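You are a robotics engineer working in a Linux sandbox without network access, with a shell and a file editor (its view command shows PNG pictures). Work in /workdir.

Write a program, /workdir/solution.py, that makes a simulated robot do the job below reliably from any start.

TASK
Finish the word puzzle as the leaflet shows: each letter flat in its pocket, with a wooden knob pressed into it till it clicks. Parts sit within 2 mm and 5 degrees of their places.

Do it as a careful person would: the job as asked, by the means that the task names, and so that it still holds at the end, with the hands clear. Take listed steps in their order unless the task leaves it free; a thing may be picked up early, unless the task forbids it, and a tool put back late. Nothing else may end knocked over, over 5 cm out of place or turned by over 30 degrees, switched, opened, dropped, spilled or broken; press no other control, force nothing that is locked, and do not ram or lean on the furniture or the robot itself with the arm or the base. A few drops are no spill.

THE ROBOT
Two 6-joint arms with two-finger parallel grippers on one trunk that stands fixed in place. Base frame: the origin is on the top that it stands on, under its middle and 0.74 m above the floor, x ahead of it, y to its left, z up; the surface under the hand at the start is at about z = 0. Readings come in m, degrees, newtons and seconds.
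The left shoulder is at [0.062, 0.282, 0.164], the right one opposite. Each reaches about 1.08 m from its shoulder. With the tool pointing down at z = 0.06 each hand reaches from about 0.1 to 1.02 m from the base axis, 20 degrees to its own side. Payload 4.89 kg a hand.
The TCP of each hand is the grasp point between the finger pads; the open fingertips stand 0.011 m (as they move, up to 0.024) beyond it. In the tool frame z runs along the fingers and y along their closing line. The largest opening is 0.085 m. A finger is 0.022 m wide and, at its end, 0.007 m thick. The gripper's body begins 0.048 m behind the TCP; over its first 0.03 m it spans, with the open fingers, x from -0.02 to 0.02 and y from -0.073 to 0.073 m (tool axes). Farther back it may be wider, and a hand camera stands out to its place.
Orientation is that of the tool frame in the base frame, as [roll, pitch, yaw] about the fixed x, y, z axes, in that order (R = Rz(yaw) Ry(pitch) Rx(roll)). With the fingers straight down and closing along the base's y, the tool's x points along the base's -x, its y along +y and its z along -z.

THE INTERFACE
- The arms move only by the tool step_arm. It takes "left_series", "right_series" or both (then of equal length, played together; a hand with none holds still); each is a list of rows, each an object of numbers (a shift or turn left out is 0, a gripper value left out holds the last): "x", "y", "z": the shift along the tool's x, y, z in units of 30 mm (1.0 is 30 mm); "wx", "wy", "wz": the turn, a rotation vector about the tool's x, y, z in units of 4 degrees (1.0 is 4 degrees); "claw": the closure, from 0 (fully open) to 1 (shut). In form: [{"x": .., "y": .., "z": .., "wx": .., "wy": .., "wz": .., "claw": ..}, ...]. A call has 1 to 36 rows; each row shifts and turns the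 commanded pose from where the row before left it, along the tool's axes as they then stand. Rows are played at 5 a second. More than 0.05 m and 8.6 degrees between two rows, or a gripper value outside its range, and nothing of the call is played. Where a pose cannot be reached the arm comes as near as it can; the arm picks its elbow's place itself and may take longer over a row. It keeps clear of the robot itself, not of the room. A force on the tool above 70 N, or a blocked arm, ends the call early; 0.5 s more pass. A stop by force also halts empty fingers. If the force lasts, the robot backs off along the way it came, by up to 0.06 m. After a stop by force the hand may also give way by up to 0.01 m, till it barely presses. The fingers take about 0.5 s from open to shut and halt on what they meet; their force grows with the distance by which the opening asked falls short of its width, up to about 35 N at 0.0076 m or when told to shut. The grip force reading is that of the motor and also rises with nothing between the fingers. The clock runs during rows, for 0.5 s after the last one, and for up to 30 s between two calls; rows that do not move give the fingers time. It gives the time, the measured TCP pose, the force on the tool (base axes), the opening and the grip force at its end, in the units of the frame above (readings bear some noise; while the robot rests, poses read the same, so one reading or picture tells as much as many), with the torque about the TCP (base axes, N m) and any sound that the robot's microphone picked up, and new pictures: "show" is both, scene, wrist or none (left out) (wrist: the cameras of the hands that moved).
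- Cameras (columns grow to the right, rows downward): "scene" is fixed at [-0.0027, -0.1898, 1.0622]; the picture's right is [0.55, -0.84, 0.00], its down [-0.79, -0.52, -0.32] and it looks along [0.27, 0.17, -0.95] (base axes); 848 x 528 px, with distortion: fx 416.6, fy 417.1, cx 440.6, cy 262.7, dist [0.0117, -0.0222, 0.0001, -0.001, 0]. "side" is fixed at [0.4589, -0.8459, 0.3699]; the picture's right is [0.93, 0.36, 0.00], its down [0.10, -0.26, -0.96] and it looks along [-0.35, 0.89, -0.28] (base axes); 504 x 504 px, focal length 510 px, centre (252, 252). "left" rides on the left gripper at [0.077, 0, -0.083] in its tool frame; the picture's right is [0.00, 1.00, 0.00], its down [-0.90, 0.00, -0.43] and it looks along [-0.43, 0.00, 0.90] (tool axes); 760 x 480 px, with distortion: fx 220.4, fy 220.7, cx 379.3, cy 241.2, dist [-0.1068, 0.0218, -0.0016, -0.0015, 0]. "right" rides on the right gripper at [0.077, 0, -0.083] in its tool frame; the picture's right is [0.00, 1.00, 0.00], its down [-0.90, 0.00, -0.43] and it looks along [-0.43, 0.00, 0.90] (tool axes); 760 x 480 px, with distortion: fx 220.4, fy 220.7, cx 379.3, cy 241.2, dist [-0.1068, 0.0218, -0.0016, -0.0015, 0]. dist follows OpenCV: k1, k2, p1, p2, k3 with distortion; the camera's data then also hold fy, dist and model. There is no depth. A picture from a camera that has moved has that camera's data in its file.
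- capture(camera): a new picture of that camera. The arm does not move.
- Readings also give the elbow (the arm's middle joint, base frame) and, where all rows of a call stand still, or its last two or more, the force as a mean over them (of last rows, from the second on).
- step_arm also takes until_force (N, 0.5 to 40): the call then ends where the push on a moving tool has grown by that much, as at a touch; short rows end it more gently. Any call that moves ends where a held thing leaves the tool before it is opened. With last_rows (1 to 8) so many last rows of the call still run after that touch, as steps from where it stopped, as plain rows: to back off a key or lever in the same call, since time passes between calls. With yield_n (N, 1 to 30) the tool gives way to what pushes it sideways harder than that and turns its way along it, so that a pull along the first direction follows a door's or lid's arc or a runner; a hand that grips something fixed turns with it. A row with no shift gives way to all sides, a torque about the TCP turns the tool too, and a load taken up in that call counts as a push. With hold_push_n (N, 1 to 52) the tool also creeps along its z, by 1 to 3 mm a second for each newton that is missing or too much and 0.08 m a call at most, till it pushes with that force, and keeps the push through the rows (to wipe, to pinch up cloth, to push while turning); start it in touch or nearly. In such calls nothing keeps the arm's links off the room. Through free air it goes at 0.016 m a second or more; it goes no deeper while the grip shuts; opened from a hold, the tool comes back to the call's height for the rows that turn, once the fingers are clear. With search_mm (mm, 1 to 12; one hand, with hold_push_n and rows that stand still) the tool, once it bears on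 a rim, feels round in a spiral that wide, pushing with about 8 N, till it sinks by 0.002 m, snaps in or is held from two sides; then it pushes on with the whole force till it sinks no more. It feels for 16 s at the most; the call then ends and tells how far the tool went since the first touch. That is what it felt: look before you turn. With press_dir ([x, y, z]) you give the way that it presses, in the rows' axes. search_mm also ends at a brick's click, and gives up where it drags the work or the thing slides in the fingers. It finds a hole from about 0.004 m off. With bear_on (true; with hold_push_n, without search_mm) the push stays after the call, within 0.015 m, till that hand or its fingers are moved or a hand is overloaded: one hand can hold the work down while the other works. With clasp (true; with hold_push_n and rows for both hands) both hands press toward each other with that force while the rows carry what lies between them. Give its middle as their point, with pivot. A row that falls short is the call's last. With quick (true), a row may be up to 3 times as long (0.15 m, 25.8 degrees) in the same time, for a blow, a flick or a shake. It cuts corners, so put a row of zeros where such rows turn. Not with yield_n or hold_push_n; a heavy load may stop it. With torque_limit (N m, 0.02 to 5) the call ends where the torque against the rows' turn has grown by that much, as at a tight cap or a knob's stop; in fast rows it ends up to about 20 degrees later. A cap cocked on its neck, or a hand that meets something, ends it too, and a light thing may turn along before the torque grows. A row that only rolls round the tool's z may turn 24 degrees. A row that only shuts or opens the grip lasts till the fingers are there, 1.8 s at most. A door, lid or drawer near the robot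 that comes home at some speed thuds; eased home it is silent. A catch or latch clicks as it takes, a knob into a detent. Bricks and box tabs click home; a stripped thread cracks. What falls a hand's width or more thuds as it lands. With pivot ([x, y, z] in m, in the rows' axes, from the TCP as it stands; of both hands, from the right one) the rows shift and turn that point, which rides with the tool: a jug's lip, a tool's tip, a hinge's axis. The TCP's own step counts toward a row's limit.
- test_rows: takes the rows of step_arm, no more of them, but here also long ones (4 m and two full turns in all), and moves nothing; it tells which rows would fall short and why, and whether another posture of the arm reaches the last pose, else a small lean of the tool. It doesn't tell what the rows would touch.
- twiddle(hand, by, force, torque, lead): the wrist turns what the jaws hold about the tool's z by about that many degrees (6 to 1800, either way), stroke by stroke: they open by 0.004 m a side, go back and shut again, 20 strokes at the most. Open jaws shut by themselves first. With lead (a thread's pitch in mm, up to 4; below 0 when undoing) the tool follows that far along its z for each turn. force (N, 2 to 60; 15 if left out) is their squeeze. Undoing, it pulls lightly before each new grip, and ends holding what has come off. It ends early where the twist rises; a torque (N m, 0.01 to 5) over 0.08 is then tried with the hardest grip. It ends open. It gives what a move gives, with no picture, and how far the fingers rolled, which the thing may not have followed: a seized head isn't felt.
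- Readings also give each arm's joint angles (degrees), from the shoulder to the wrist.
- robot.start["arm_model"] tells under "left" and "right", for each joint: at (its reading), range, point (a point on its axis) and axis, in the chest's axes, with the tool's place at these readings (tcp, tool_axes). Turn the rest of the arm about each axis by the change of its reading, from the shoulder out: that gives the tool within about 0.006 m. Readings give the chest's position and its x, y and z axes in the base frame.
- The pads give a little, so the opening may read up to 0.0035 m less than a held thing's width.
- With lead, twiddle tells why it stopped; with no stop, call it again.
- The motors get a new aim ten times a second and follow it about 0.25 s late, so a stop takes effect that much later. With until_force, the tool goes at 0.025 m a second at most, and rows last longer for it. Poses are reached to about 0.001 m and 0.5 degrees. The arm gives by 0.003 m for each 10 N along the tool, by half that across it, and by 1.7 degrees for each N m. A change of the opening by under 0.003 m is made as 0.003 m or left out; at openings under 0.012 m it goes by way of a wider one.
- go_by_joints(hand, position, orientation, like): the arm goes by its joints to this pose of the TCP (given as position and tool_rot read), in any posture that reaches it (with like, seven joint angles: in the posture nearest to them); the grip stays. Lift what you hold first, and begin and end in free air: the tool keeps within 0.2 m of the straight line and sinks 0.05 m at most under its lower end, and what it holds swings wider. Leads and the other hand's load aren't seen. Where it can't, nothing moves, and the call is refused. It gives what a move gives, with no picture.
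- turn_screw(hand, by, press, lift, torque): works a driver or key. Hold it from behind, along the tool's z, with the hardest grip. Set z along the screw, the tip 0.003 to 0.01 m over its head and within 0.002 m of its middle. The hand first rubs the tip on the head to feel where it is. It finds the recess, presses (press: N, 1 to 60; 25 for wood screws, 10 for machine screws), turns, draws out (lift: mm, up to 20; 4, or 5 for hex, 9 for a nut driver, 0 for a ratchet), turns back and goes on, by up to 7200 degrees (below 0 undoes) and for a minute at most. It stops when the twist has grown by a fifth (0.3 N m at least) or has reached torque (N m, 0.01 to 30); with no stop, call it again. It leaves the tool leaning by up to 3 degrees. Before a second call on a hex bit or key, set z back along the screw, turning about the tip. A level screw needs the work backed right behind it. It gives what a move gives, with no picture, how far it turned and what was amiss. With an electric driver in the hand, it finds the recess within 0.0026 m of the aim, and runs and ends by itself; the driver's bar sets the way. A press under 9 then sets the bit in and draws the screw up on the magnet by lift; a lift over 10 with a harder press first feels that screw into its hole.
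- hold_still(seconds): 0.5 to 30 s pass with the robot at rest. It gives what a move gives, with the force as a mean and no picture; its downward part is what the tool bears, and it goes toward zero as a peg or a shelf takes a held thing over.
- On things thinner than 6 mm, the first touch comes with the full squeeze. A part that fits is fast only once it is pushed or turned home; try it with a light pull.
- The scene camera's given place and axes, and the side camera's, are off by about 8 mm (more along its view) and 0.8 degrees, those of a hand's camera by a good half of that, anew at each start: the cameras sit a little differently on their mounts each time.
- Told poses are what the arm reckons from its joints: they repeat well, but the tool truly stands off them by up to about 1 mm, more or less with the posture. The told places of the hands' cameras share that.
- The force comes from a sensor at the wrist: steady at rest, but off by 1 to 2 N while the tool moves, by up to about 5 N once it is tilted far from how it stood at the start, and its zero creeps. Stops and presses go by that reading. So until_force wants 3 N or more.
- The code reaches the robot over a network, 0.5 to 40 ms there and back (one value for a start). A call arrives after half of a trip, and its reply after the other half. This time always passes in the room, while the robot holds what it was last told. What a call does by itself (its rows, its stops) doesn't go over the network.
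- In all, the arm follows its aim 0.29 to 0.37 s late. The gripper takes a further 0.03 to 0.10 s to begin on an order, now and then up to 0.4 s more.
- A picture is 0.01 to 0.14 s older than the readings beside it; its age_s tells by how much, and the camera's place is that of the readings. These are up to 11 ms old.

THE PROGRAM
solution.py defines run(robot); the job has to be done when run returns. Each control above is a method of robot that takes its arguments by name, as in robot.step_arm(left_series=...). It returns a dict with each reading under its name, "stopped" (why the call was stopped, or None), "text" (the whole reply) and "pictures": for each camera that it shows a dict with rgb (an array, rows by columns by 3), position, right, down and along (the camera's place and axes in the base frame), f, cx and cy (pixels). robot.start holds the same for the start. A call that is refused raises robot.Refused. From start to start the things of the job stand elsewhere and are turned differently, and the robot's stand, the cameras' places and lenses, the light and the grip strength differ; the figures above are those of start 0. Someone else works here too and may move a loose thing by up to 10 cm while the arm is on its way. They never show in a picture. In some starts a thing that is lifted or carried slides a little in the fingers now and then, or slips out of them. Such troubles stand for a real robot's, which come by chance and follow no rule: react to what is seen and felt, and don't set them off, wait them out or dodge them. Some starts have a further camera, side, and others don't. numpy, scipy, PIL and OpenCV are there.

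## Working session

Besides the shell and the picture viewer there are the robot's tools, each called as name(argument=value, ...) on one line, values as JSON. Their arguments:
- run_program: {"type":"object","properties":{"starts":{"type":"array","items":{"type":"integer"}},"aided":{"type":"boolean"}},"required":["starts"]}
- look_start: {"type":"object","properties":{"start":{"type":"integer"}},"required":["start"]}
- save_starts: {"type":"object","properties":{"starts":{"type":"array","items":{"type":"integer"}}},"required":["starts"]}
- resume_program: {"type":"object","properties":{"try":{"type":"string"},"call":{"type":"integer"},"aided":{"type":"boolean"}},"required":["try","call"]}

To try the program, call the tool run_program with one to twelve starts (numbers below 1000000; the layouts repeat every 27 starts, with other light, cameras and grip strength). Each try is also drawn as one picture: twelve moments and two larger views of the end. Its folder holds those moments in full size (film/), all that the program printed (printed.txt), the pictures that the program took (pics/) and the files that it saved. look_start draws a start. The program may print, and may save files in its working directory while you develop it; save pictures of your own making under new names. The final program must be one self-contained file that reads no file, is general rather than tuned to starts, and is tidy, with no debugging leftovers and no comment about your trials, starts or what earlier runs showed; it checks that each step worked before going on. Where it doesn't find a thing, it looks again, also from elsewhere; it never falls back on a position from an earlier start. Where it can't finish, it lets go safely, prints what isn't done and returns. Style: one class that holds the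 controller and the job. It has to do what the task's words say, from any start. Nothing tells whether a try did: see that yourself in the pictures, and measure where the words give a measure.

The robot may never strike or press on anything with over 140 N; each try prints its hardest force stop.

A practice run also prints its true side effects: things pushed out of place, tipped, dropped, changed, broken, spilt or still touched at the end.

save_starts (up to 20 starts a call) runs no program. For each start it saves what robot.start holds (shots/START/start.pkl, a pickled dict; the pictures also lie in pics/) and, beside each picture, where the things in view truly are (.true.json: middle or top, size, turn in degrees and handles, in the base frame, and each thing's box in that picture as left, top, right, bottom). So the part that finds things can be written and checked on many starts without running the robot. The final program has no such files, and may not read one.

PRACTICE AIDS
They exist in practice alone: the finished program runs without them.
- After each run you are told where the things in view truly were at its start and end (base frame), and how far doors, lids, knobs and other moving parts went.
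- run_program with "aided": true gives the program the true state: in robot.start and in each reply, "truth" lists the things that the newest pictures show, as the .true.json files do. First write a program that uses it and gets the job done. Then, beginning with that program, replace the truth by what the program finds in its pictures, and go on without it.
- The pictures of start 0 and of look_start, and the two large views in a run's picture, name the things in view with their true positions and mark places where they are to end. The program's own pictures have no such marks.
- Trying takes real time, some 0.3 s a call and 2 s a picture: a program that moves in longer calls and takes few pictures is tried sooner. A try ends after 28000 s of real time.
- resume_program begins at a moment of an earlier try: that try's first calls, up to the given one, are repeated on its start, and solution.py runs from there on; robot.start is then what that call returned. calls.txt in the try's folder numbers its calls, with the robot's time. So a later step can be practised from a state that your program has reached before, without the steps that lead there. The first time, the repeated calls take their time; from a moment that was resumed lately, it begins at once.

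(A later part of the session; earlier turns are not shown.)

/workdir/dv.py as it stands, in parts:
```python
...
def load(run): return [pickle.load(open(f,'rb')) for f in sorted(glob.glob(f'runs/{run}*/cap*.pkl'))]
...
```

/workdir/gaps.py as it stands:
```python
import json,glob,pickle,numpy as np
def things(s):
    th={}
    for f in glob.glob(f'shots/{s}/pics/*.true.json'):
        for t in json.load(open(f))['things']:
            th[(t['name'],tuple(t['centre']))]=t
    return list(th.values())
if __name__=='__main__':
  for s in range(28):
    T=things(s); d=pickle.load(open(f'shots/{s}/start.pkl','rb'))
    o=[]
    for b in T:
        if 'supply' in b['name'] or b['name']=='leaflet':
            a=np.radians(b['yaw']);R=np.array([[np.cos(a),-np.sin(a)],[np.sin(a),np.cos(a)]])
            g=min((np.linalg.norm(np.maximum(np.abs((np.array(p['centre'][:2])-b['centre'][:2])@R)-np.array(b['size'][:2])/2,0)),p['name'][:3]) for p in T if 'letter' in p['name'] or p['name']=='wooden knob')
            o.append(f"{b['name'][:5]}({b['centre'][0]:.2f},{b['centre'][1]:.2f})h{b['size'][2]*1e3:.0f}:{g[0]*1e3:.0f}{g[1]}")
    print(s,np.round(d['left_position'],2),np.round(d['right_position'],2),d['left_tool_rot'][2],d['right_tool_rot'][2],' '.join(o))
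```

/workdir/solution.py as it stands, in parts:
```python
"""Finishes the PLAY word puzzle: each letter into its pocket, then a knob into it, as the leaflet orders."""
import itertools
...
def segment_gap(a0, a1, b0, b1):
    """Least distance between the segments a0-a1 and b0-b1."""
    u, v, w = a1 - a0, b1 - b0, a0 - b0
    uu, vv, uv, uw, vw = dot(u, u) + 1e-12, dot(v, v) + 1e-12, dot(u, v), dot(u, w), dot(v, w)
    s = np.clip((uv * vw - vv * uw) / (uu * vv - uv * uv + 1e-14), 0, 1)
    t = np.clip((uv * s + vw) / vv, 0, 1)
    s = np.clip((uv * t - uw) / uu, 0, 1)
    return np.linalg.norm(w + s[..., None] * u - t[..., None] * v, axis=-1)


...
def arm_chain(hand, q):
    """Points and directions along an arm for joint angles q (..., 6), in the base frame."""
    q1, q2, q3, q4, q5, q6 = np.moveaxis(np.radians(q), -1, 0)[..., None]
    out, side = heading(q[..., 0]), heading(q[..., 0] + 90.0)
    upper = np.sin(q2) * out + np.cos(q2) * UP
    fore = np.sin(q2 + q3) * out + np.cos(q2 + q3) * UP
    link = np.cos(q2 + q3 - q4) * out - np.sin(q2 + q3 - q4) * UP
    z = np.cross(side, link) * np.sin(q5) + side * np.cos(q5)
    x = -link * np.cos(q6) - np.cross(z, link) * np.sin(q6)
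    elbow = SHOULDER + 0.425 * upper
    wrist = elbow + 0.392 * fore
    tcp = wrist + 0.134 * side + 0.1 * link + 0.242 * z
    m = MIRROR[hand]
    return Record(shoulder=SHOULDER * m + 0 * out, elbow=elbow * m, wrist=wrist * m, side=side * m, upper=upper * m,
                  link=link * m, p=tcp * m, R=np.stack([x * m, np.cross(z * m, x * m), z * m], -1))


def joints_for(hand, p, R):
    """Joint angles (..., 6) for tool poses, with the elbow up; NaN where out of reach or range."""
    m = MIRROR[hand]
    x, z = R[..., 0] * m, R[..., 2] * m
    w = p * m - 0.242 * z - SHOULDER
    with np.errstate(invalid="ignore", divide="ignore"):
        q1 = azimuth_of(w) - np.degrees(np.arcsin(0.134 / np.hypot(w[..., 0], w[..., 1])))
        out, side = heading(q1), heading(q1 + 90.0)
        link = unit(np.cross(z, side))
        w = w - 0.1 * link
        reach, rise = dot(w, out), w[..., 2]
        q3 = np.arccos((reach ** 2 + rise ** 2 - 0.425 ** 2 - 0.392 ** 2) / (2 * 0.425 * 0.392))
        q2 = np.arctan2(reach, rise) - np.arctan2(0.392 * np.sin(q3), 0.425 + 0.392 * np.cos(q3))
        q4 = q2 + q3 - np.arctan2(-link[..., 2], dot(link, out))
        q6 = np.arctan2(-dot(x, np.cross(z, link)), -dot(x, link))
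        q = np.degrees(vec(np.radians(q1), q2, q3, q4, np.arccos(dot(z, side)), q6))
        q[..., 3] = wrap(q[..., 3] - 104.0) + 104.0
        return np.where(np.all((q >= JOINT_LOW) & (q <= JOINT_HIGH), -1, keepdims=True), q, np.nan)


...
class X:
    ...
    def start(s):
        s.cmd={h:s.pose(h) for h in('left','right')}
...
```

View /workdir/v/a.png

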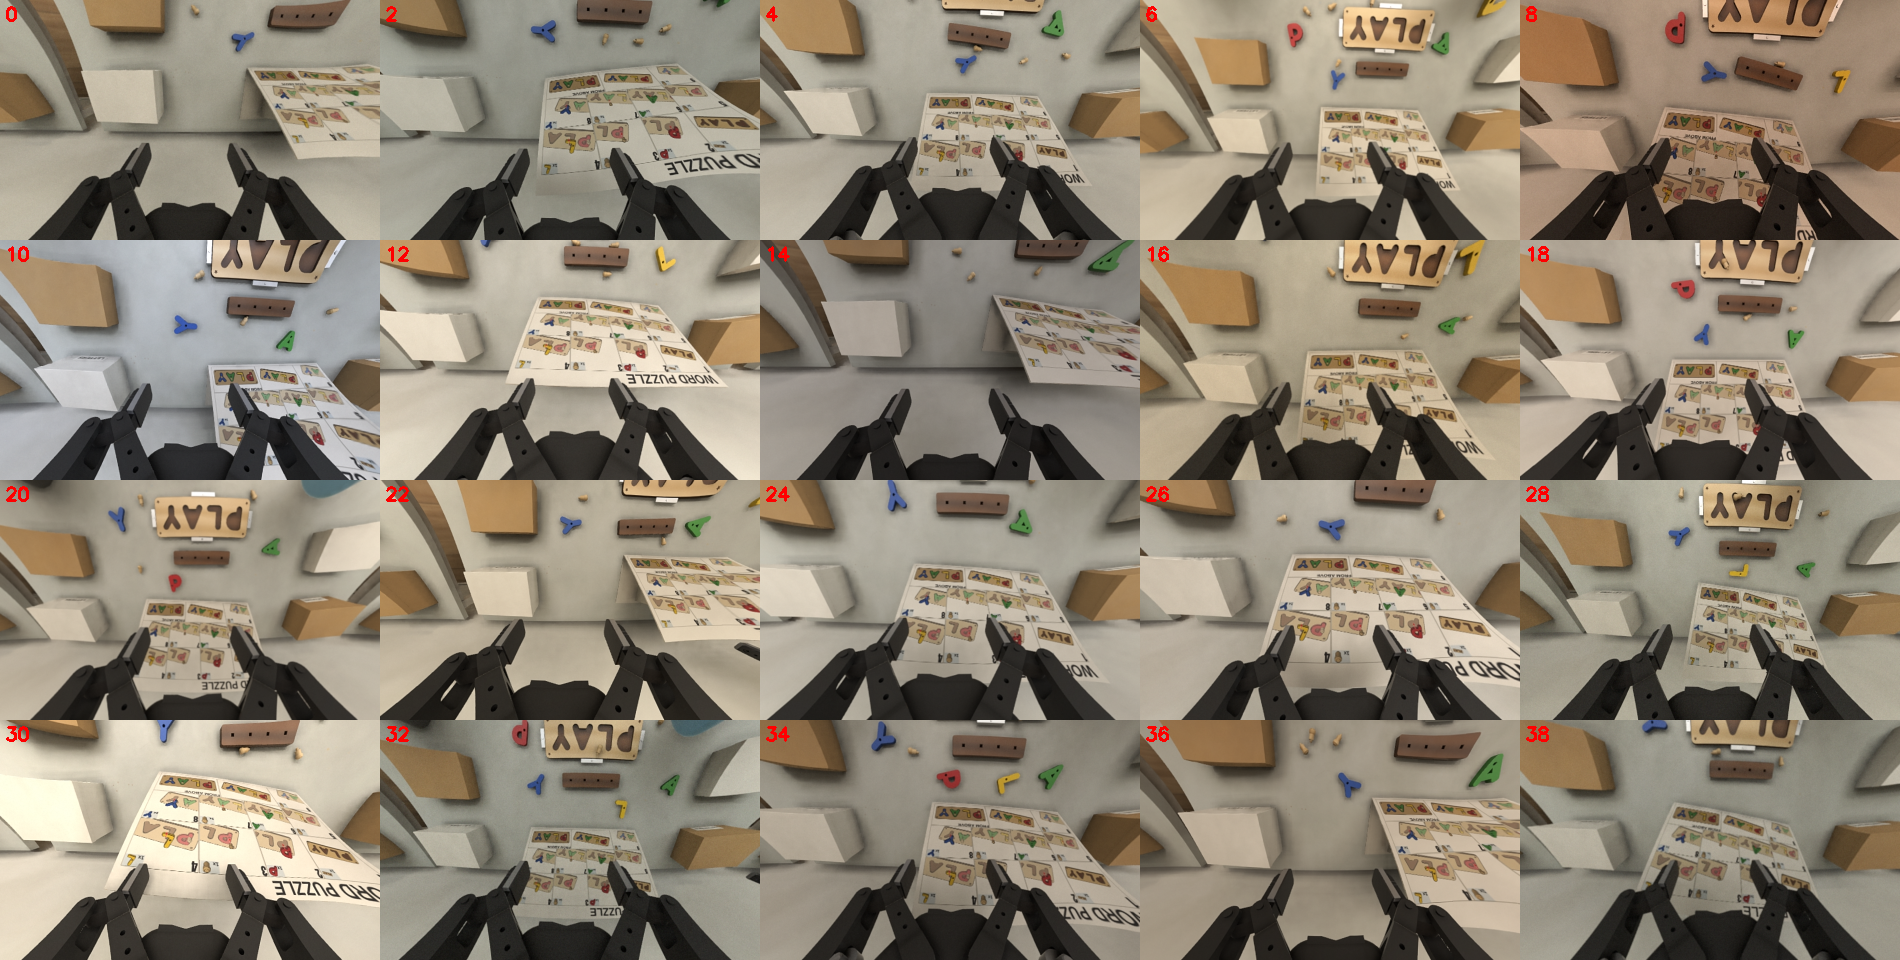

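```bash
cd /workdir
cat > src/a_geom.py <<'E'
"""Finishes the PLAY word puzzle: each letter into its pocket, then a knob into it, as the leaflet orders."""
import itertools
from types import SimpleNamespace as Record

import cv2
import numpy as np
from scipy.spatial.transform import Rotation

MM = 1e-3
UP = np.array([0.0, 0.0, 1.0])


# ---------------------------------------------------------------- geometry (m, degrees; poses are 4 x 4)

def length(v):
    return np.linalg.norm(v, axis=-1)


def unit(v):
    return v / (length(v)[..., None] + 1e-12)


def dot(a, b):
    return np.sum(a * b, axis=-1)


def vec(*parts):
    return np.stack(np.broadcast_arrays(*parts), axis=-1).astype(float)


def grid(*axes):
    return vec(*np.meshgrid(*axes, indexing="ij")).reshape(-1, len(axes))


def wrap(angle):
    return (angle + 180.0) % 360.0 - 180.0


def heading(azimuth, dip=0.0):
    """Unit vector of an azimuth and a dip below the horizontal."""
    a, d = np.radians(azimuth), np.radians(dip)
    return vec(np.cos(a) * np.cos(d), np.sin(a) * np.cos(d), -np.sin(d))


def azimuth_of(v):
    return np.degrees(np.arctan2(v[..., 1], v[..., 0]))


def frame(origin, azimuth=0.0, dip=0.0):
    """Pose whose x has that azimuth and dip, and whose y is level."""
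    return from_axes(origin, heading(azimuth, dip), heading(azimuth, dip - 90.0))


def tool_frame(origin, azimuth, lean=0.0):
    """Tool pose with the camera toward an azimuth; a positive lean points the fingers that way too."""
    return from_axes(origin, heading(azimuth, -lean), heading(azimuth, 90.0 - lean))


def from_axes(origin, x, z):
    origin, x, z = np.broadcast_arrays(origin, x, z)
    pose = np.zeros(x.shape[:-1] + (4, 4))
    pose[..., :3, :] = np.stack([x, np.cross(z, x), z, origin], -1)
    pose[..., 3, 3] = 1.0
    return pose


def from_twist(twist):
    """Pose of a shift and a rotation vector."""
    turn = Rotation.from_rotvec(twist[3:], degrees=True).as_matrix()
    return from_axes(twist[:3], turn[:, 0], turn[:, 2])


def to_twist(pose):
    return np.r_[place(pose), Rotation.from_matrix(pose[:3, :3]).as_rotvec(degrees=True)]


def place(pose):
    return pose[..., :3, 3]


def yaw(pose):
    return azimuth_of(pose[..., :3, 0])


def shifted(pose, shift):
    return frame(shift) @ pose


def carried(pose, points):
    """Points (n, 3) given in a pose's own axes, in the axes that the pose is given in."""
    return points @ np.swapaxes(pose[..., :3, :3], -1, -2) + place(pose)[..., None, :]


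inverse = np.linalg.inv


def segment_gap(a0, a1, b0, b1):
    """Least distance between the segments a0-a1 and b0-b1."""
    u, v, w = a1 - a0, b1 - b0, a0 - b0
    uu, vv, uv, uw, vw = dot(u, u) + 1e-12, dot(v, v) + 1e-12, dot(u, v), dot(u, w), dot(v, w)
    s = np.clip((uv * vw - vv * uw) / (uu * vv - uv * uv + 1e-14), 0, 1)
    t = np.clip((uv * s + vw) / vv, 0, 1)
    s = np.clip((uv * t - uw) / uu, 0, 1)
    return length(w + s[..., None] * u - t[..., None] * v)


def solid(pose, half, rounding=0.0):
    """A box of those half sizes, grown by a rounding."""
    return Record(pose=pose, half=np.array(half, float), rounding=rounding)


def solid_gap(points, solids, reach=0.1):
    """Distance of points (..., 3) from the nearest solid, negative inside; exact up to the reach."""
    flat = points.reshape(-1, 3)
    gap = np.full(len(flat), reach)
    for body in solids:
        near = np.flatnonzero(length(flat - place(body.pose)) < length(body.half) + body.rounding + reach)
        out = np.abs((flat[near] - place(body.pose)) @ body.pose[:3, :3]) - body.half
        gap[near] = np.minimum(gap[near], length(np.maximum(out, 0)) + np.minimum(out.max(-1), 0) - body.rounding)
    return gap.reshape(points.shape[:-1])


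# ---------------------------------------------------------------- the robot

MIRROR = {"right": np.array([1.0, 1.0, 1.0]), "left": np.array([1.0, -1.0, 1.0])}
OTHER = {"right": "left", "left": "right"}
SHOULDER = np.array([0.06, -0.42, 0.164])
JOINT_LOW = np.array([-167.0, -92.0, 10.0, -62.0, 14.0, -171.0])
JOINT_HIGH = np.array([167.0, 109.0, 161.0, 269.0, 166.0, 171.0])
DRAWN_IN = np.array([0.0, -35.0, 100.0, 65.0, 90.0, 0.0])
PARKED = np.array([-165.0, -35.0, 100.0, 65.0, 90.0, 0.0])
FULL_OPENING = 0.0852
PAD_HALF_WIDTH = 0.011
CAMERA = np.array([0.077, 0.0, -0.083])
MAST = Record(a=np.array([[-0.015, 0, 0.0], [-0.11, 0.014, 0.11], [-0.11, -0.014, 0.11], [-0.02, 0, 0.11]]),
              b=np.array([[-0.015, 0, 0.05], [0.054, 0.014, 0.11], [0.054, -0.014, 0.11], [-0.2, 0, 1.05]]),
              radius=np.array([0.05, 0.014, 0.014, 0.03]))


def fingertip(opening):
    """How far the fingertips stand beyond the TCP."""
    return np.sqrt(0.0575 ** 2 - (opening / 2 - 0.0055) ** 2) - 0.033


def arm_chain(hand, q):
    """Points and directions along an arm for joint angles q (..., 6), in the base frame."""
    _, q2, q3, q4, q5, q6 = np.moveaxis(np.radians(q), -1, 0)[..., None]
    out, side = heading(q[..., 0]), heading(q[..., 0] + 90.0)
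    upper = np.sin(q2) * out + np.cos(q2) * UP
    fore = np.sin(q2 + q3) * out + np.cos(q2 + q3) * UP
    link = np.cos(q2 + q3 - q4) * out - np.sin(q2 + q3 - q4) * UP
    z = np.cross(side, link) * np.sin(q5) + side * np.cos(q5)
    x = -link * np.cos(q6) - np.cross(z, link) * np.sin(q6)
    elbow = SHOULDER + 0.425 * upper
    wrist = elbow + 0.392 * fore
    tcp = wrist + 0.134 * side + 0.1 * link + 0.242 * z
    m = MIRROR[hand]
    return Record(shoulder=SHOULDER * m + 0 * out, elbow=elbow * m, wrist=wrist * m, side=side * m, upper=upper * m,
                  link=link * m, tool=from_axes(tcp * m, x * m, z * m))


def joints_for(hand, tool):
    """Joint angles (..., 6) for tool poses, with the elbow up; NaN where out of reach or range."""
    m = MIRROR[hand]
    x, z = tool[..., :3, 0] * m, tool[..., :3, 2] * m
    w = place(tool) * m - 0.242 * z - SHOULDER
    with np.errstate(invalid="ignore", divide="ignore"):
        q1 = azimuth_of(w) - np.degrees(np.arcsin(0.134 / np.hypot(w[..., 0], w[..., 1])))
        out, side = heading(q1), heading(q1 + 90.0)
        link = unit(np.cross(z, side))
        w = w - 0.1 * link
        reach, rise = dot(w, out), w[..., 2]
        q3 = np.arccos((reach ** 2 + rise ** 2 - 0.425 ** 2 - 0.392 ** 2) / (2 * 0.425 * 0.392))
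        q2 = np.arctan2(reach, rise) - np.arctan2(0.392 * np.sin(q3), 0.425 + 0.392 * np.cos(q3))
        q4 = q2 + q3 - np.arctan2(-link[..., 2], dot(link, out))
        q6 = np.arctan2(-dot(x, np.cross(z, link)), -dot(x, link))
        q = np.degrees(vec(np.radians(q1), q2, q3, q4, np.arccos(dot(z, side)), q6))
        q[..., 3] = wrap(q[..., 3] - 104.0) + 104.0
        return np.where(np.all((q >= JOINT_LOW) & (q <= JOINT_HIGH), -1, keepdims=True), q, np.nan)


def arm_capsules(hand, q, opening):
    """An arm as capsules: foot, shoulder, upper arm, elbow, forearm, two wrist links, then the hand's parts."""
    c = arm_chain(hand, q)
    bend = c.wrist + 0.134 * c.side
    half = opening / 2

    def tool(*point):
        return carried(c.tool, np.array([point]))[..., 0, :]

    parts = [(c.shoulder - 0.12 * UP, c.shoulder + 0.019 * UP, 0.062),
             (c.shoulder + 0.038 * c.side, c.shoulder + 0.158 * c.side, 0.06),
             (c.shoulder + 0.138 * c.side, c.shoulder + 0.138 * c.side + 0.4 * c.upper, 0.05),
             (c.elbow + 0.027 * c.side, c.elbow + 0.147 * c.side, 0.055),
             (c.elbow + 0.007 * c.side, c.wrist + 0.007 * c.side, 0.038),
             (c.wrist - 0.013 * c.side, c.wrist + 0.127 * c.side, 0.04),
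             (bend - 0.01 * c.link, bend + 0.11 * c.link, 0.04),
             (tool(0, 0, -0.262), tool(0, 0, -0.1), 0.04),
             (tool(0.082, -0.006, -0.094), tool(0.082, 0.006, -0.094), 0.024),
             (tool(-0.04, 0, -0.11), tool(-0.04, 0, -0.083), 0.016),
             (tool(0, -0.036 - 0.4 * half, -0.062), tool(0, 0.036 + 0.4 * half, -0.062), 0.021),
             (tool(0, -0.02 - 0.7 * half, -0.045), tool(0, -0.004 - half, -0.015), 0.016),
             (tool(0, 0.02 + 0.7 * half, -0.045), tool(0, 0.004 + half, -0.015), 0.016)]
    return Record(a=np.stack([a for a, _, _ in parts], -2), b=np.stack([b for _, b, _ in parts], -2),
                  radius=np.array([radius for _, _, radius in parts]), tool=c.tool)


def capsule_gap(one, some, other, others):
    """Least gap between some capsules of one body and some of another."""
    gaps = segment_gap(one.a[..., some, None, :], one.b[..., some, None, :],
                       other.a[..., None, others, :], other.b[..., None, others, :])
    return (gaps - one.radius[some, None] - other.radius[others]).min((-1, -2))


def finger_points(opening):
    """Points over the inner and outer faces of both fingers, in the tool's axes."""
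    x, back, outer, side = grid(np.linspace(-1, 1, 5) * PAD_HALF_WIDTH, np.array([0, 5, 11, 19, 30]) * MM,
                                [0, 1], [-1, 1]).T
    return vec(x, side * (opening / 2 + outer * (0.0072 + 0.15 * back)), fingertip(opening) - back)
E
cat an1.py | head -40; sed -n 1,60p runs/010_start9/solution.py | tail -5; cat runs/009_start1/calls.txt | tail -3; python - <<'E'
import pickle
d=pickle.load(open('/workdir/shots/3/start.pkl','rb'))
print({k:(type(v).__name__) for k,v in d.items()})
print({k:v for k,v in d['pictures']['right'].items() if k!='rgb'})
for s in range(0,40,4):
    p=pickle.load(open(f'/workdir/shots/{s}/start.pkl','rb'))['pictures']['right']; print(p['rgb'].shape,p['f'],p['cx'],p['cy'],p.get('dist'))
E
```

```text
exec(open('src/a_geom.py').read())
import pickle,re,collections
D=pickle.load(open('runs/010_start9/probe.pkl','rb'))
N=['base','sh','up','elb','fore','w1','w2','tool','cam','box','link','f1','f2']
def gaps(h,p,R,qo):
    q=joints_for(h,p,R)
    if np.isnan(q).any(): return None
    a=arm_capsules(h,q,.03);b=arm_capsules(OTHER[h],qo,.03)
    out={}
    g=capsule_gaps(a,MAST)
    for i in range(13):
        for j in range(5): out[f'{N[i]}-mast{j}']=g[i,j]
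    g=capsule_gaps(a,b)
    for i in range(13):
        for j in range(13): out[f'{N[i]}-o.{N[j]}']=g[i,j]
    g=capsule_gaps(a,a)
    for i in range(5,13):
        for j in range(3 if i<8 else 5): out[f'{N[i]}-s.{N[j]}']=g[i,j]
    k=min(out,key=out.get); return k,out[k]
bad=collections.defaultdict(list);ok=collections.defaultdict(list);why=collections.Counter()
for h,P,t,qo in D:
    m=re.search(r'\(row (\d+): ([^;]*);',t)
    n=int(m.group(1)) if m else 37
    if m:
        why[m.group(2)]+=1
        g=gaps(h,*P[n],qo)
        if g: bad[g[0]].append(round(g[1]*1e3))
    g=gaps(h,*P[n-1],qo)
    if g and g[1]<.04: ok[g[0]].append(round(g[1]*1e3))
print(why)
for k in sorted(set(bad)|set(ok)): print(k,'BAD',sorted(bad[k])[::-1][:12],'OK',sorted(ok[k])[:12])
def angle_between(a, b):
    return np.degrees(Rotation.from_matrix(a.T @ b).magnitude())


def segment_gap(a0, a1, b0, b1):
98 108.8 s step_arm
99 110.3 s step_arm
100 110.3 s capture
{'stopped': 'NoneType', 'text': 'str', 'time_s': 'float', 'left_position': 'list', 'left_tool_rot': 'list', 'left_wrist_force': 'list', 'left_torque': 'list', 'left_opening': 'float', 'left_grip_force': 'float', 'left_joint angles': 'list', 'left_elbow': 'list', 'right_position': 'list', 'right_tool_rot': 'list', 'right_wrist_force': 'list', 'right_torque': 'list', 'right_opening': 'float', 'right_grip_force': 'float', 'right_joint angles': 'list', 'right_elbow': 'list', 'chest position': 'list', 'chest axes': 'list', 'pictures': 'dict', 'arm_model': 'dict'}
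{'position': array([ 0.5369, -0.0948,  0.365 ]), 'right': array([ 1.2e-03,  1.0e+00, -6.0e-04]), 'down': array([ 9.026e-01, -8.000e-04,  4.305e-01]), 'along': array([ 0.4305, -0.001 , -0.9026]), 'f': 220.4, 'cx': 379.3, 'cy': 241.2, 'fy': 220.7, 'dist': array([-0.1068,  0.0218, -0.0016, -0.0015,  0.    ]), 'model': 'radial', 'age_s': 0.05}
(480, 760, 3) 220.4 379.3 241.2 [-0.1068  0.0218 -0.0016 -0.0015  0.    ]
(480, 760, 3) 220.4 379.3 241.2 [-0.1068  0.0218 -0.0016 -0.0015  0.    ]
(480, 760, 3) 220.4 379.3 241.2 [-0.1068  0.0218 -0.0016 -0.0015  0.    ]
(480, 760, 3) 220.4 379.3 241.2 [-0.1068  0.0218 -0.0016 -0.0015  0.    ]
(480, 760, 3) 220.4 379.3 241.2 [-0.1068  0.0218 -0.0016 -0.0015  0.    ]
(480, 760, 3) 220.4 379.3 241.2 [-0.1068  0.0218 -0.0016 -0.0015  0.    ]
(480, 760, 3) 220.4 379.3 241.2 [-0.1068  0.0218 -0.0016 -0.0015  0.    ]
(480, 760, 3) 220.4 379.3 241.2 [-0.1068  0.0218 -0.0016 -0.0015  0.    ]
(480, 760, 3) 220.4 379.3 241.2 [-0.1068  0.0218 -0.0016 -0.0015  0.    ]
(480, 760, 3) 220.4 379.3 241.2 [-0.1068  0.0218 -0.0016 -0.0015  0.    ]
```

```bash
cd /workdir && cat > src/c_camera.py <<'E'


# ---------------------------------------------------------------- pictures

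def camera_pose(view):
    """Where the camera of a view stood: its told pose, corrected by the hand's calibration."""
    return view.told @ view.mount.pose


def project(view, points, pose=None):
    """Pixel (column, row) of base-frame points; far outside the picture for those behind the camera."""
    pose = camera_pose(view) if pose is None else pose
    local = (points - place(pose)) @ pose[:3, :3]
    x, y = np.moveaxis(local[..., :2] / np.maximum(local[..., 2:], 1e-4), -1, 0)
    k1, k2, p1, p2, k3 = view.distortion
    rr = np.minimum(x * x + y * y, 100.0)
    gain = 1 + rr * (k1 + rr * (k2 + rr * k3))
    bent = vec(x * gain + 2 * p1 * x * y + p2 * (rr + 2 * x * x), y * gain + p1 * (rr + 2 * y * y) + 2 * p2 * x * y)
    return np.clip(bent * view.focal + view.centre, -1e4, 1e4)
E
cat > src/e_motion.py <<'E'


class WordPuzzle:
    """The controller and the job."""

    def __init__(self, robot):
        self.robot = robot
        self.readings = dict(robot.start)
        self.hand = "right"
        self.aim = {hand: self.tool(hand) for hand in MIRROR}
        self.opening = dict.fromkeys(MIRROR, FULL_OPENING)
        self.mount = {hand: Record(pose=np.eye(4), known=False) for hand in MIRROR}
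        self.load = np.empty((0, 3))
        self.furniture = []
        self.random = np.random.default_rng(0)

    # ------------------------------------------------------------ readings and plain moves

    def tool(self, hand=None):
        hand = hand or self.hand
        axes = Rotation.from_euler("xyz", self.readings[f"{hand}_tool_rot"], degrees=True).as_matrix()
        return from_axes(np.array(self.readings[f"{hand}_position"]), axes[:, 0], axes[:, 2])

    def joints(self, hand=None):
        return np.delete(self.readings[f"{hand or self.hand}_joint angles"], 2)

    def width(self):
        return self.readings[f"{self.hand}_opening"]

    def send(self, rows, **options):
        reply = self.robot.step_arm(**{f"{self.hand}_series": rows}, **options)
        self.readings.update(reply)
        return reply

    def rows_along(self, path, stride=0.045):
        rows, pose = [], self.aim[self.hand]
        for goal in path:
            twist = to_twist(inverse(pose) @ goal)
            count = int(max(length(twist[:3]) / stride, length(twist[3:]) / 8.2)) + 1
            shift, turn = twist[:3] / count, twist[3:] / count
            for _ in range(count):
                rows.append(dict(zip(("x", "y", "z", "wx", "wy", "wz"), np.r_[shift / 0.03, turn / 4].tolist())))
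                shift = Rotation.from_rotvec(-turn, degrees=True).apply(shift)
            pose = goal
        return rows

    def play(self, path, stride=0.045, **options):
        """Runs the tool through poses; tells whether it came to the last one."""
        rows = self.rows_along(path, stride) + [{}, {}]
        rows[0]["claw"] = 1 - self.opening[self.hand] / FULL_OPENING
        stopped = any(self.send(rows[i:i + 36], **options)["stopped"] for i in range(0, len(rows), 36))
        error = to_twist(inverse(path[-1]) @ self.tool())
        astray = length(error[:3]) / (1.5 * MM) + length(error[3:]) / 2.0
        self.aim[self.hand] = self.tool() if stopped or astray > 1 else path[-1]
        return not stopped and astray < 5

    def settle(self, goal):
        """Takes out what a move left over."""
        for _ in range(3):
            error = to_twist(inverse(goal) @ self.tool())
            if length(error[:3]) < 0.4 * MM and length(error[3:]) < 0.3:
                return
            self.aim[self.hand] = self.tool()
            self.play([goal])

    def set_opening(self, opening):
        self.opening[self.hand] = opening
        self.send([{"claw": 1 - opening / FULL_OPENING}])

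    # ------------------------------------------------------------ keeping clear

    def clearance(self, q, opening, solids, load=np.empty((0, 3))):
        """Room to spare for the working arm in the postures q (n, 6); negative where it comes too near."""
        arm = arm_capsules(self.hand, q, opening)
        other = arm_capsules(OTHER[self.hand], self.joints(OTHER[self.hand]), FULL_OPENING)
        balls = np.linspace(arm.a[:, 4:11], arm.b[:, 4:11], 5, axis=2)
        return np.min([capsule_gap(arm, np.s_[5:], arm, np.s_[:3]) - 0.036,
                       capsule_gap(arm, np.s_[8:], arm, np.s_[3:5]) - 0.02,
                       capsule_gap(arm, np.s_[2:], other, np.s_[:]) - 0.036,
                       capsule_gap(arm, np.s_[4:], MAST, np.s_[:]) - 0.007,
                       (solid_gap(balls, solids) - arm.radius[4:11, None]).min((1, 2)) - 0.006,
                       solid_gap(carried(arm.tool, np.r_[finger_points(opening), load]), solids).min(1) - 1.5 * MM], 0)

    def travel_clearance(self, q, opening=None):
        """The same for moving about, which keeps above all the small things."""
        opening = max(self.opening[self.hand], self.width()) if opening is None else opening
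        return self.clearance(q, opening, self.furniture + [TRAVEL_FLOOR], self.load)

    def route(self, goal):
        """Tool poses of a free way to a posture: straight by the joints, else over the top, else round about."""
        ends = np.array([self.joints(), goal])
        least = min(self.travel_clearance(ends).min(), 0) - MM
        tools = arm_chain(self.hand, ends).tool
        raised = [joints_for(self.hand, shifted(tools, np.maximum(level - place(tools)[:, 2:], 0) * UP))
                  for level in (0.0, 0.09, 0.13, 0.2, 0.3)]
        raised = [np.where(np.isnan(pair), ends, pair) for pair in raised]
        spread = np.array([25.0, 20.0, 25.0, 25.0, 15.0, 50.0])
        detours = (np.insert(pair, 1, pair.mean(0) + self.random.normal(size=6) * spread * (0.3 + i / 200), 0)
                   for i, pair in zip(range(300), itertools.cycle(raised)))
        for way in itertools.chain(raised, detours):
            way = np.vstack([ends[0], np.clip(way, JOINT_LOW, JOINT_HIGH), ends[1]])
            q = np.concatenate(np.linspace(way[:-1], way[1:], 40, axis=1))
            tools = arm_chain(self.hand, q).tool
            turns = Rotation.from_matrix(tools[:, :3, :3])
            rows = np.cumsum(np.r_[0, np.maximum(length(np.diff(place(tools), axis=0)) / 0.042,
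                                                 np.degrees((turns[:-1].inv() * turns[1:]).magnitude()) / 7.8)])
            marks = np.linspace(0, rows[-1], 2 * int(rows[-1]) + 3)
            q = vec(*(np.interp(marks, rows, column) for column in q.T))
            if self.travel_clearance(q).min() >= least:
                return arm_chain(self.hand, q[2::2]).tool
        return None

    def travel(self, goal):
        """Moves through free air to a posture; tells whether it got there."""
        path = self.route(goal)
        return path is not None and self.play(path)

    def rise(self, level=None):
        """Straight up, till the fingers and what they hold are above the small things."""
        aim = self.aim[self.hand]
        lowest = carried(aim, np.r_[finger_points(self.width()), self.load])[:, 2].min()
        lift = (level or TRAVEL_HEIGHT) - lowest
        if lift > MM:
            self.play([shifted(aim, lift * UP)], stride=0.02)

    def park(self):
        if np.abs(self.joints() - PARKED).max() > 5:
            drawn_in = np.r_[min(self.joints()[0], 0.0), DRAWN_IN[1:]]
            if not (self.travel(drawn_in) and self.travel(PARKED)):
                raise RuntimeError(f"the {self.hand} arm cannot get out of the way")

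    def take_turn(self, hand):
        """One arm works while the other is parked behind its shoulder."""
        if hand != self.hand:
            self.park()
            self.hand = hand
            if np.abs(self.joints() - PARKED).max() <= 5:
                self.travel(DRAWN_IN)

    def cheapest(self, tools, cost, opening):
        """The posture of the least cost among tool poses that the arm can take in free air, or None."""
        q = joints_for(self.hand, tools)
        cost = cost + np.abs(q - self.joints()) @ JOINT_COST
        order = np.argsort(cost)[:np.isfinite(cost).sum()]
        for start in range(0, len(order), 100):
            batch = q[order[start:start + 100]]
            free = self.travel_clearance(batch, opening) > MM
            if free.any():
                return batch[free][0]
        return None

    # ------------------------------------------------------------ looking

    def picture(self):
        return make_view(self.robot.capture(camera=self.hand)["pictures"][self.hand], self.mount[self.hand],
                         self.tool(), self.width())

    def look_at(self, target, height, azimuths=np.arange(0, 360, 15), leans=(0, -20, 20, 40), apart_from=()):
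        """A picture of a point from about that high above it, taken away from earlier views; None if none can be."""
        ring, bearing, lift, azimuth, lean = grid([0.03, 0.07, 0.13, 0.2], np.arange(0, 360, 45), [0, 0.035, 0.09],
                                                  azimuths, leans).T
        eyes = target + ring[:, None] * heading(bearing) + (height + lift)[:, None] * UP
        tools = tool_frame(eyes, azimuth, lean) @ frame(-CAMERA)
        sight = (unit(target - eyes)[:, None] @ tools[:, :3, :3])[:, 0]
        above_fingers = np.degrees(np.arctan2(sight[:, 0], sight[:, 2]))
        usable = (np.abs(above_fingers + 5) < 22) & (np.abs(sight[:, 1]) < 0.55)
        for body in (MAST, arm_capsules(OTHER[self.hand], self.joints(OTHER[self.hand]), FULL_OPENING)):
            usable &= (segment_gap(eyes[:, None], target, body.a, body.b) - body.radius).min(1) > 0.02
        for view in apart_from:
            usable &= length(eyes - place(view.told)) > 0.05
        cost = (ring + lift) / 0.03 + np.abs(lean) / 40
        posture = self.cheapest(tools[usable], cost[usable], FULL_OPENING)
        self.opening[self.hand] = FULL_OPENING
        return self.picture() if posture is not None and self.travel(posture) else None
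E
cat >> src/a_geom.py <<'E'


JOINT_COST = np.array([0.02, 0.02, 0.02, 0.01, 0.01, 0.01])
TRAVEL_HEIGHT = 0.048
TRAVEL_FLOOR = solid(frame(-UP), [2.0, 2.0, 1.042])
E
cat > src/dev_collect.py <<'E'

import pickle
def make_view(picture, mount, tool, opening):
    told = from_axes(np.array(picture["position"]), unit(np.array(picture["right"])), unit(np.array(picture["along"])))
    return Record(told=told)

class Collect(WordPuzzle):
    n=0
    def picture(self):
        o=self.robot.capture(camera=self.hand)
        pickle.dump(dict(pic=o['pictures'][self.hand],tool=self.tool(),w=self.width(),hand=self.hand,tag=self.tag,truth=o['truth'],q=self.joints()),open(f'v_{self.n:03d}.pkl','wb')); self.n+=1
        self.truth=o['truth']
        return make_view(o['pictures'][self.hand],None,None,None)
    def play(self,path,**k):
        r=super().play(path,**k)
        e=to_twist(inverse(path[-1])@self.tool())
        print(self.hand,'play',len(path),r,np.round(place(path[-1]),3),'err',np.round(e[:3]*1e3,1),np.round(e[3:],1),self.readings['stopped'] or '',self.readings['time_s'])
        return r

def run(robot):
    c=Collect(robot)
    th={}
    def note(T):
        for t in T:
            if not any(k[0]==t['name'] and length(np.array(k[1])-t['centre'])<.015 for k in th): th[(t['name'],tuple(t['centre']))]=t
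    note(robot.start['truth'])
    c.furniture=[solid(frame(np.array([.7,0,0])),[.3,1,.28])]
    for hand in ('right','left'):
        c.hand=hand; c.rise(.33)
        if hand=='right': print(c.travel(DRAWN_IN))
    c.take_turn('right')
    c.tag='survey'
    for y,az,lean in ((-.15,180,15),(.08,180,15),(.3,180,15)):
        T=tool_frame(np.array([.22,y,.41]),az,lean)@frame(-CAMERA)
        print(c.travel(joints_for('right',T))); c.picture(); note(c.truth)
    by=lambda n:[t for t in th.values() if n in t['name']]
    L=by('leaflet')[0]; a=L['yaw']+90
    c.furniture=[solid(frame(np.array(L['centre']),a,-54)@frame(-.05*UP),[.164,.21,.05],.008)]
    for b in by('supply'): c.furniture.append(solid(frame(np.array(b['centre']),b['yaw']),np.array(b['size'])/2,.01))
    B=by('board')
    B=np.array(B[0]['centre']) if B else np.array(by('block')[0]['centre'])-[.12,0,0]
    c.tag='board'
    for az,dy,h,lean in ((180,.06,.16,0),(180,-.06,.16,0),(90,-.03,.2,0),(0,0,.19,20),(-60,0.03,.2,0)):
        v=c.look_at(B+[0,dy,0],h,np.arange(-30,31,15)+az,(lean,)); print('board',az,v is not None); note(c.truth)
    for t in sorted(by('wooden knob')+by('letter'),key=lambda t:t['centre'][1]):
        c.tag=(t['name'],t['centre']); vs=[]
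        for i in range(2):
            v=c.look_at(np.array(t['centre']),.135,apart_from=vs); print(c.tag,v is not None)
            if v: vs.append(v)
E
cat > build.py <<'E'
import sys
parts=sys.argv[1:]
open('solution.py','w').write(''.join(open(f'src/{p}.py').read() for p in parts))
E
python build.py a_geom c_camera e_motion dev_collect
cat > fake.py <<'E'
# kinematic stand-in for the robot, to catch plain errors offline
import pickle,sys,time,numpy as np,os
from gaps import things
class Fake:
    class Refused(Exception): pass
    def __init__(s,n,M):
        s.M=M; s.start=pickle.load(open(f'/workdir/shots/{n}/start.pkl','rb')); s.start['truth']=things(n); s.st=dict(s.start); s.t=0
    def step_arm(s,**k):
        M=s.M
        for h in('left','right'):
            rows=k.get(h+'_series')
            if not rows: continue
            assert len(rows)<=36
            R=M.Rotation.from_euler('xyz',s.st[h+'_tool_rot'],degrees=True).as_matrix(); T=M.from_axes(np.array(s.st[h+'_position']),R[:,0],R[:,2])
            for r in rows:
                tw=np.array([r.get(a,0) for a in('x','y','z','wx','wy','wz')])*[.03,.03,.03,4,4,4]
                assert np.linalg.norm(tw[:3])<=.05 and np.linalg.norm(tw[3:])<=8.6
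                T=T@M.from_twist(tw); s.t+=.2
                if 'claw' in r: s.st[h+'_opening']=.0852*(1-r['claw'])
            s.st[h+'_position']=list(T[:3,3]); s.st[h+'_tool_rot']=list(M.Rotation.from_matrix(T[:3,:3]).as_euler('xyz',degrees=True))
            lo,hi=M.JOINT_LOW.copy(),M.JOINT_HIGH.copy(); M.JOINT_LOW-=3; M.JOINT_HIGH+=3
            s.st[h+'_joint angles']=list(np.insert(M.joints_for(h,T),2,0)); M.JOINT_LOW[:]=lo; M.JOINT_HIGH[:]=hi
        s.t+=.5; s.st['time_s']=round(s.t,1); s.st['stopped']=None
        return dict(s.st)
    def capture(s,camera):
        M=s.M;h=camera
        R=M.Rotation.from_euler('xyz',s.st[h+'_tool_rot'],degrees=True).as_matrix()
        p=dict(s.start['pictures'][h],position=s.st[h+'_position']+R@M.CAMERA,right=R@[0,1,0],down=R@[-.9026,0,-.4305],along=R@[-.4305,0,.9026])
        return dict(pictures={h:p},truth=s.start['truth'])
if __name__=='__main__':
    import solution
    for n in sys.argv[1:]:
        f=Fake(int(n),solution); os.makedirs('/tmp/f',exist_ok=True); os.chdir('/tmp/f'); t=time.time(); solution.run(f); print('cpu',time.time()-t); os.chdir('/workdir')
E
python fake.py 1 | cut -c1-150
```

```text
right play 1 True [0.472 0.052 0.341] err [0. 0. 0.] [0. 0. 0.]  1.5
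right play 11 True [ 0.272 -0.286  0.436] err [0. 0. 0.] [-0. -0.  0.]  4.6
True
left play 1 True [0.403 0.514 0.341] err [0. 0. 0.] [ 0. -0.  0.]  5.7
left play 5 True [0.309 0.442 0.436] err [-0.  0.  0.] [0. 0. 0.]  7.6
left play 17 True [-0.11   0.604  0.436] err [ 0. -0. -0.] [-0. -0.  0.]  11.9
right play 5 True [ 0.273 -0.15   0.31 ] err [0. 0. 0.] [-0. -0.  0.]  13.8
True
right play 6 True [0.273 0.08  0.31 ] err [ 0. -0. -0.] [-0. -0. -0.]  15.9
True
right play 6 True [0.273 0.3   0.31 ] err [ 0. -0. -0.] [ 0. -0. -0.]  18.0
True
right play 15 True [0.342 0.3   0.083] err [ 0. -0. -0.] [ 0. -0. -0.]  21.9
board 180 True
right play 3 True [0.339 0.2   0.083] err [ 0.  0. -0.] [ 0. -0.  0.]  23.4
board 180 True
right play 10 True [0.304 0.143 0.123] err [-0. -0. -0.] [-0. -0.  0.]  26.3
board 90 True
right play 28 True [0.227 0.202 0.092] err [ 0.  0. -0.] [-0.  0.  0.]  32.8
board 0 True
right play 3 True [0.177 0.257 0.123] err [-0.  0. -0.] [-0.  0.  0.]  34.3
board -60 True
right play 6 True [0.304 0.087 0.058] err [-0.  0. -0.] [-0.  0.  0.]  36.4
('blue letter', [0.342, -0.01, 0.006]) True
right play 2 True [0.343 0.043 0.058] err [-0.  0. -0.] [-0.  0. -0.]  37.7
('blue letter', [0.342, -0.01, 0.006]) True
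right play 7 True [0.096 0.086 0.058] err [-0.  0. -0.] [-0.  0. -0.]  40.0
('red letter', [0.113, -0.002, 0.006]) True
right play 4 True [0.083 0.075 0.058] err [-0.  0. -0.] [0. 0. 0.]  41.7
('red letter', [0.113, -0.002, 0.006]) True
right play 4 True [0.229 0.055 0.058] err [ 0.  0. -0.] [0. 0. 0.]  43.4
('wooden knob', [0.23, 0.002, 0.006]) True
right play 2 True [0.28  0.076 0.058] err [ 0.  0. -0.] [0. 0. 0.]  44.7
('wooden knob', [0.23, 0.002, 0.006]) True
right play 4 True [0.243 0.213 0.068] err [ 0.  0. -0.] [0. 0. 0.]  46.4
('wooden knob', [0.243, 0.166, 0.016]) True
right play 2 True [0.264 0.264 0.068] err [ 0.  0. -0.] [0. 0. 0.]  47.7
('wooden knob', [0.243, 0.166, 0.016]) True
right play 5 True [0.455 0.239 0.058] err [ 0.  0. -0.] [ 0. -0.  0.]  49.6
('yellow letter', [0.456, 0.186, 0.006]) True
right play 2 True [0.486 0.263 0.058] err [ 0.  0. -0.] [ 0. -0.  0.]  50.9
('yellow letter', [0.456, 0.186, 0.006]) True
right play 7 True [0.23  0.358 0.058] err [ 0. -0. -0.] [ 0. -0.  0.]  53.2
('wooden knob', [0.154, 0.325, 0.006]) True
right play 4 True [0.25  0.366 0.093] err [-0. -0. -0.] [-0. -0.  0.]  54.9
('wooden knob', [0.154, 0.325, 0.006]) True
right play 14 True [0.424 0.346 0.058] err [-0.  0. -0.] [-0.  0.  0.]  58.6
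('green letter', [0.445, 0.444, 0.006]) True
right play 2 True [0.455 0.37  0.058] err [-0.  0. -0.] [-0.  0.  0.]  59.9
('green letter', [0.445, 0.444, 0.006]) True
right play 8 True [0.347 0.415 0.058] err [-0.  0. -0.] [-0. -0.  0.]  62.4
('wooden knob', [0.271, 0.448, 0.006]) True
right play 4 True [0.315 0.428 0.058] err [-0.  0. -0.] [-0. -0.  0.]  64.1
('wooden knob', [0.271, 0.448, 0.006]) True
cpu 0.994652509689331
```

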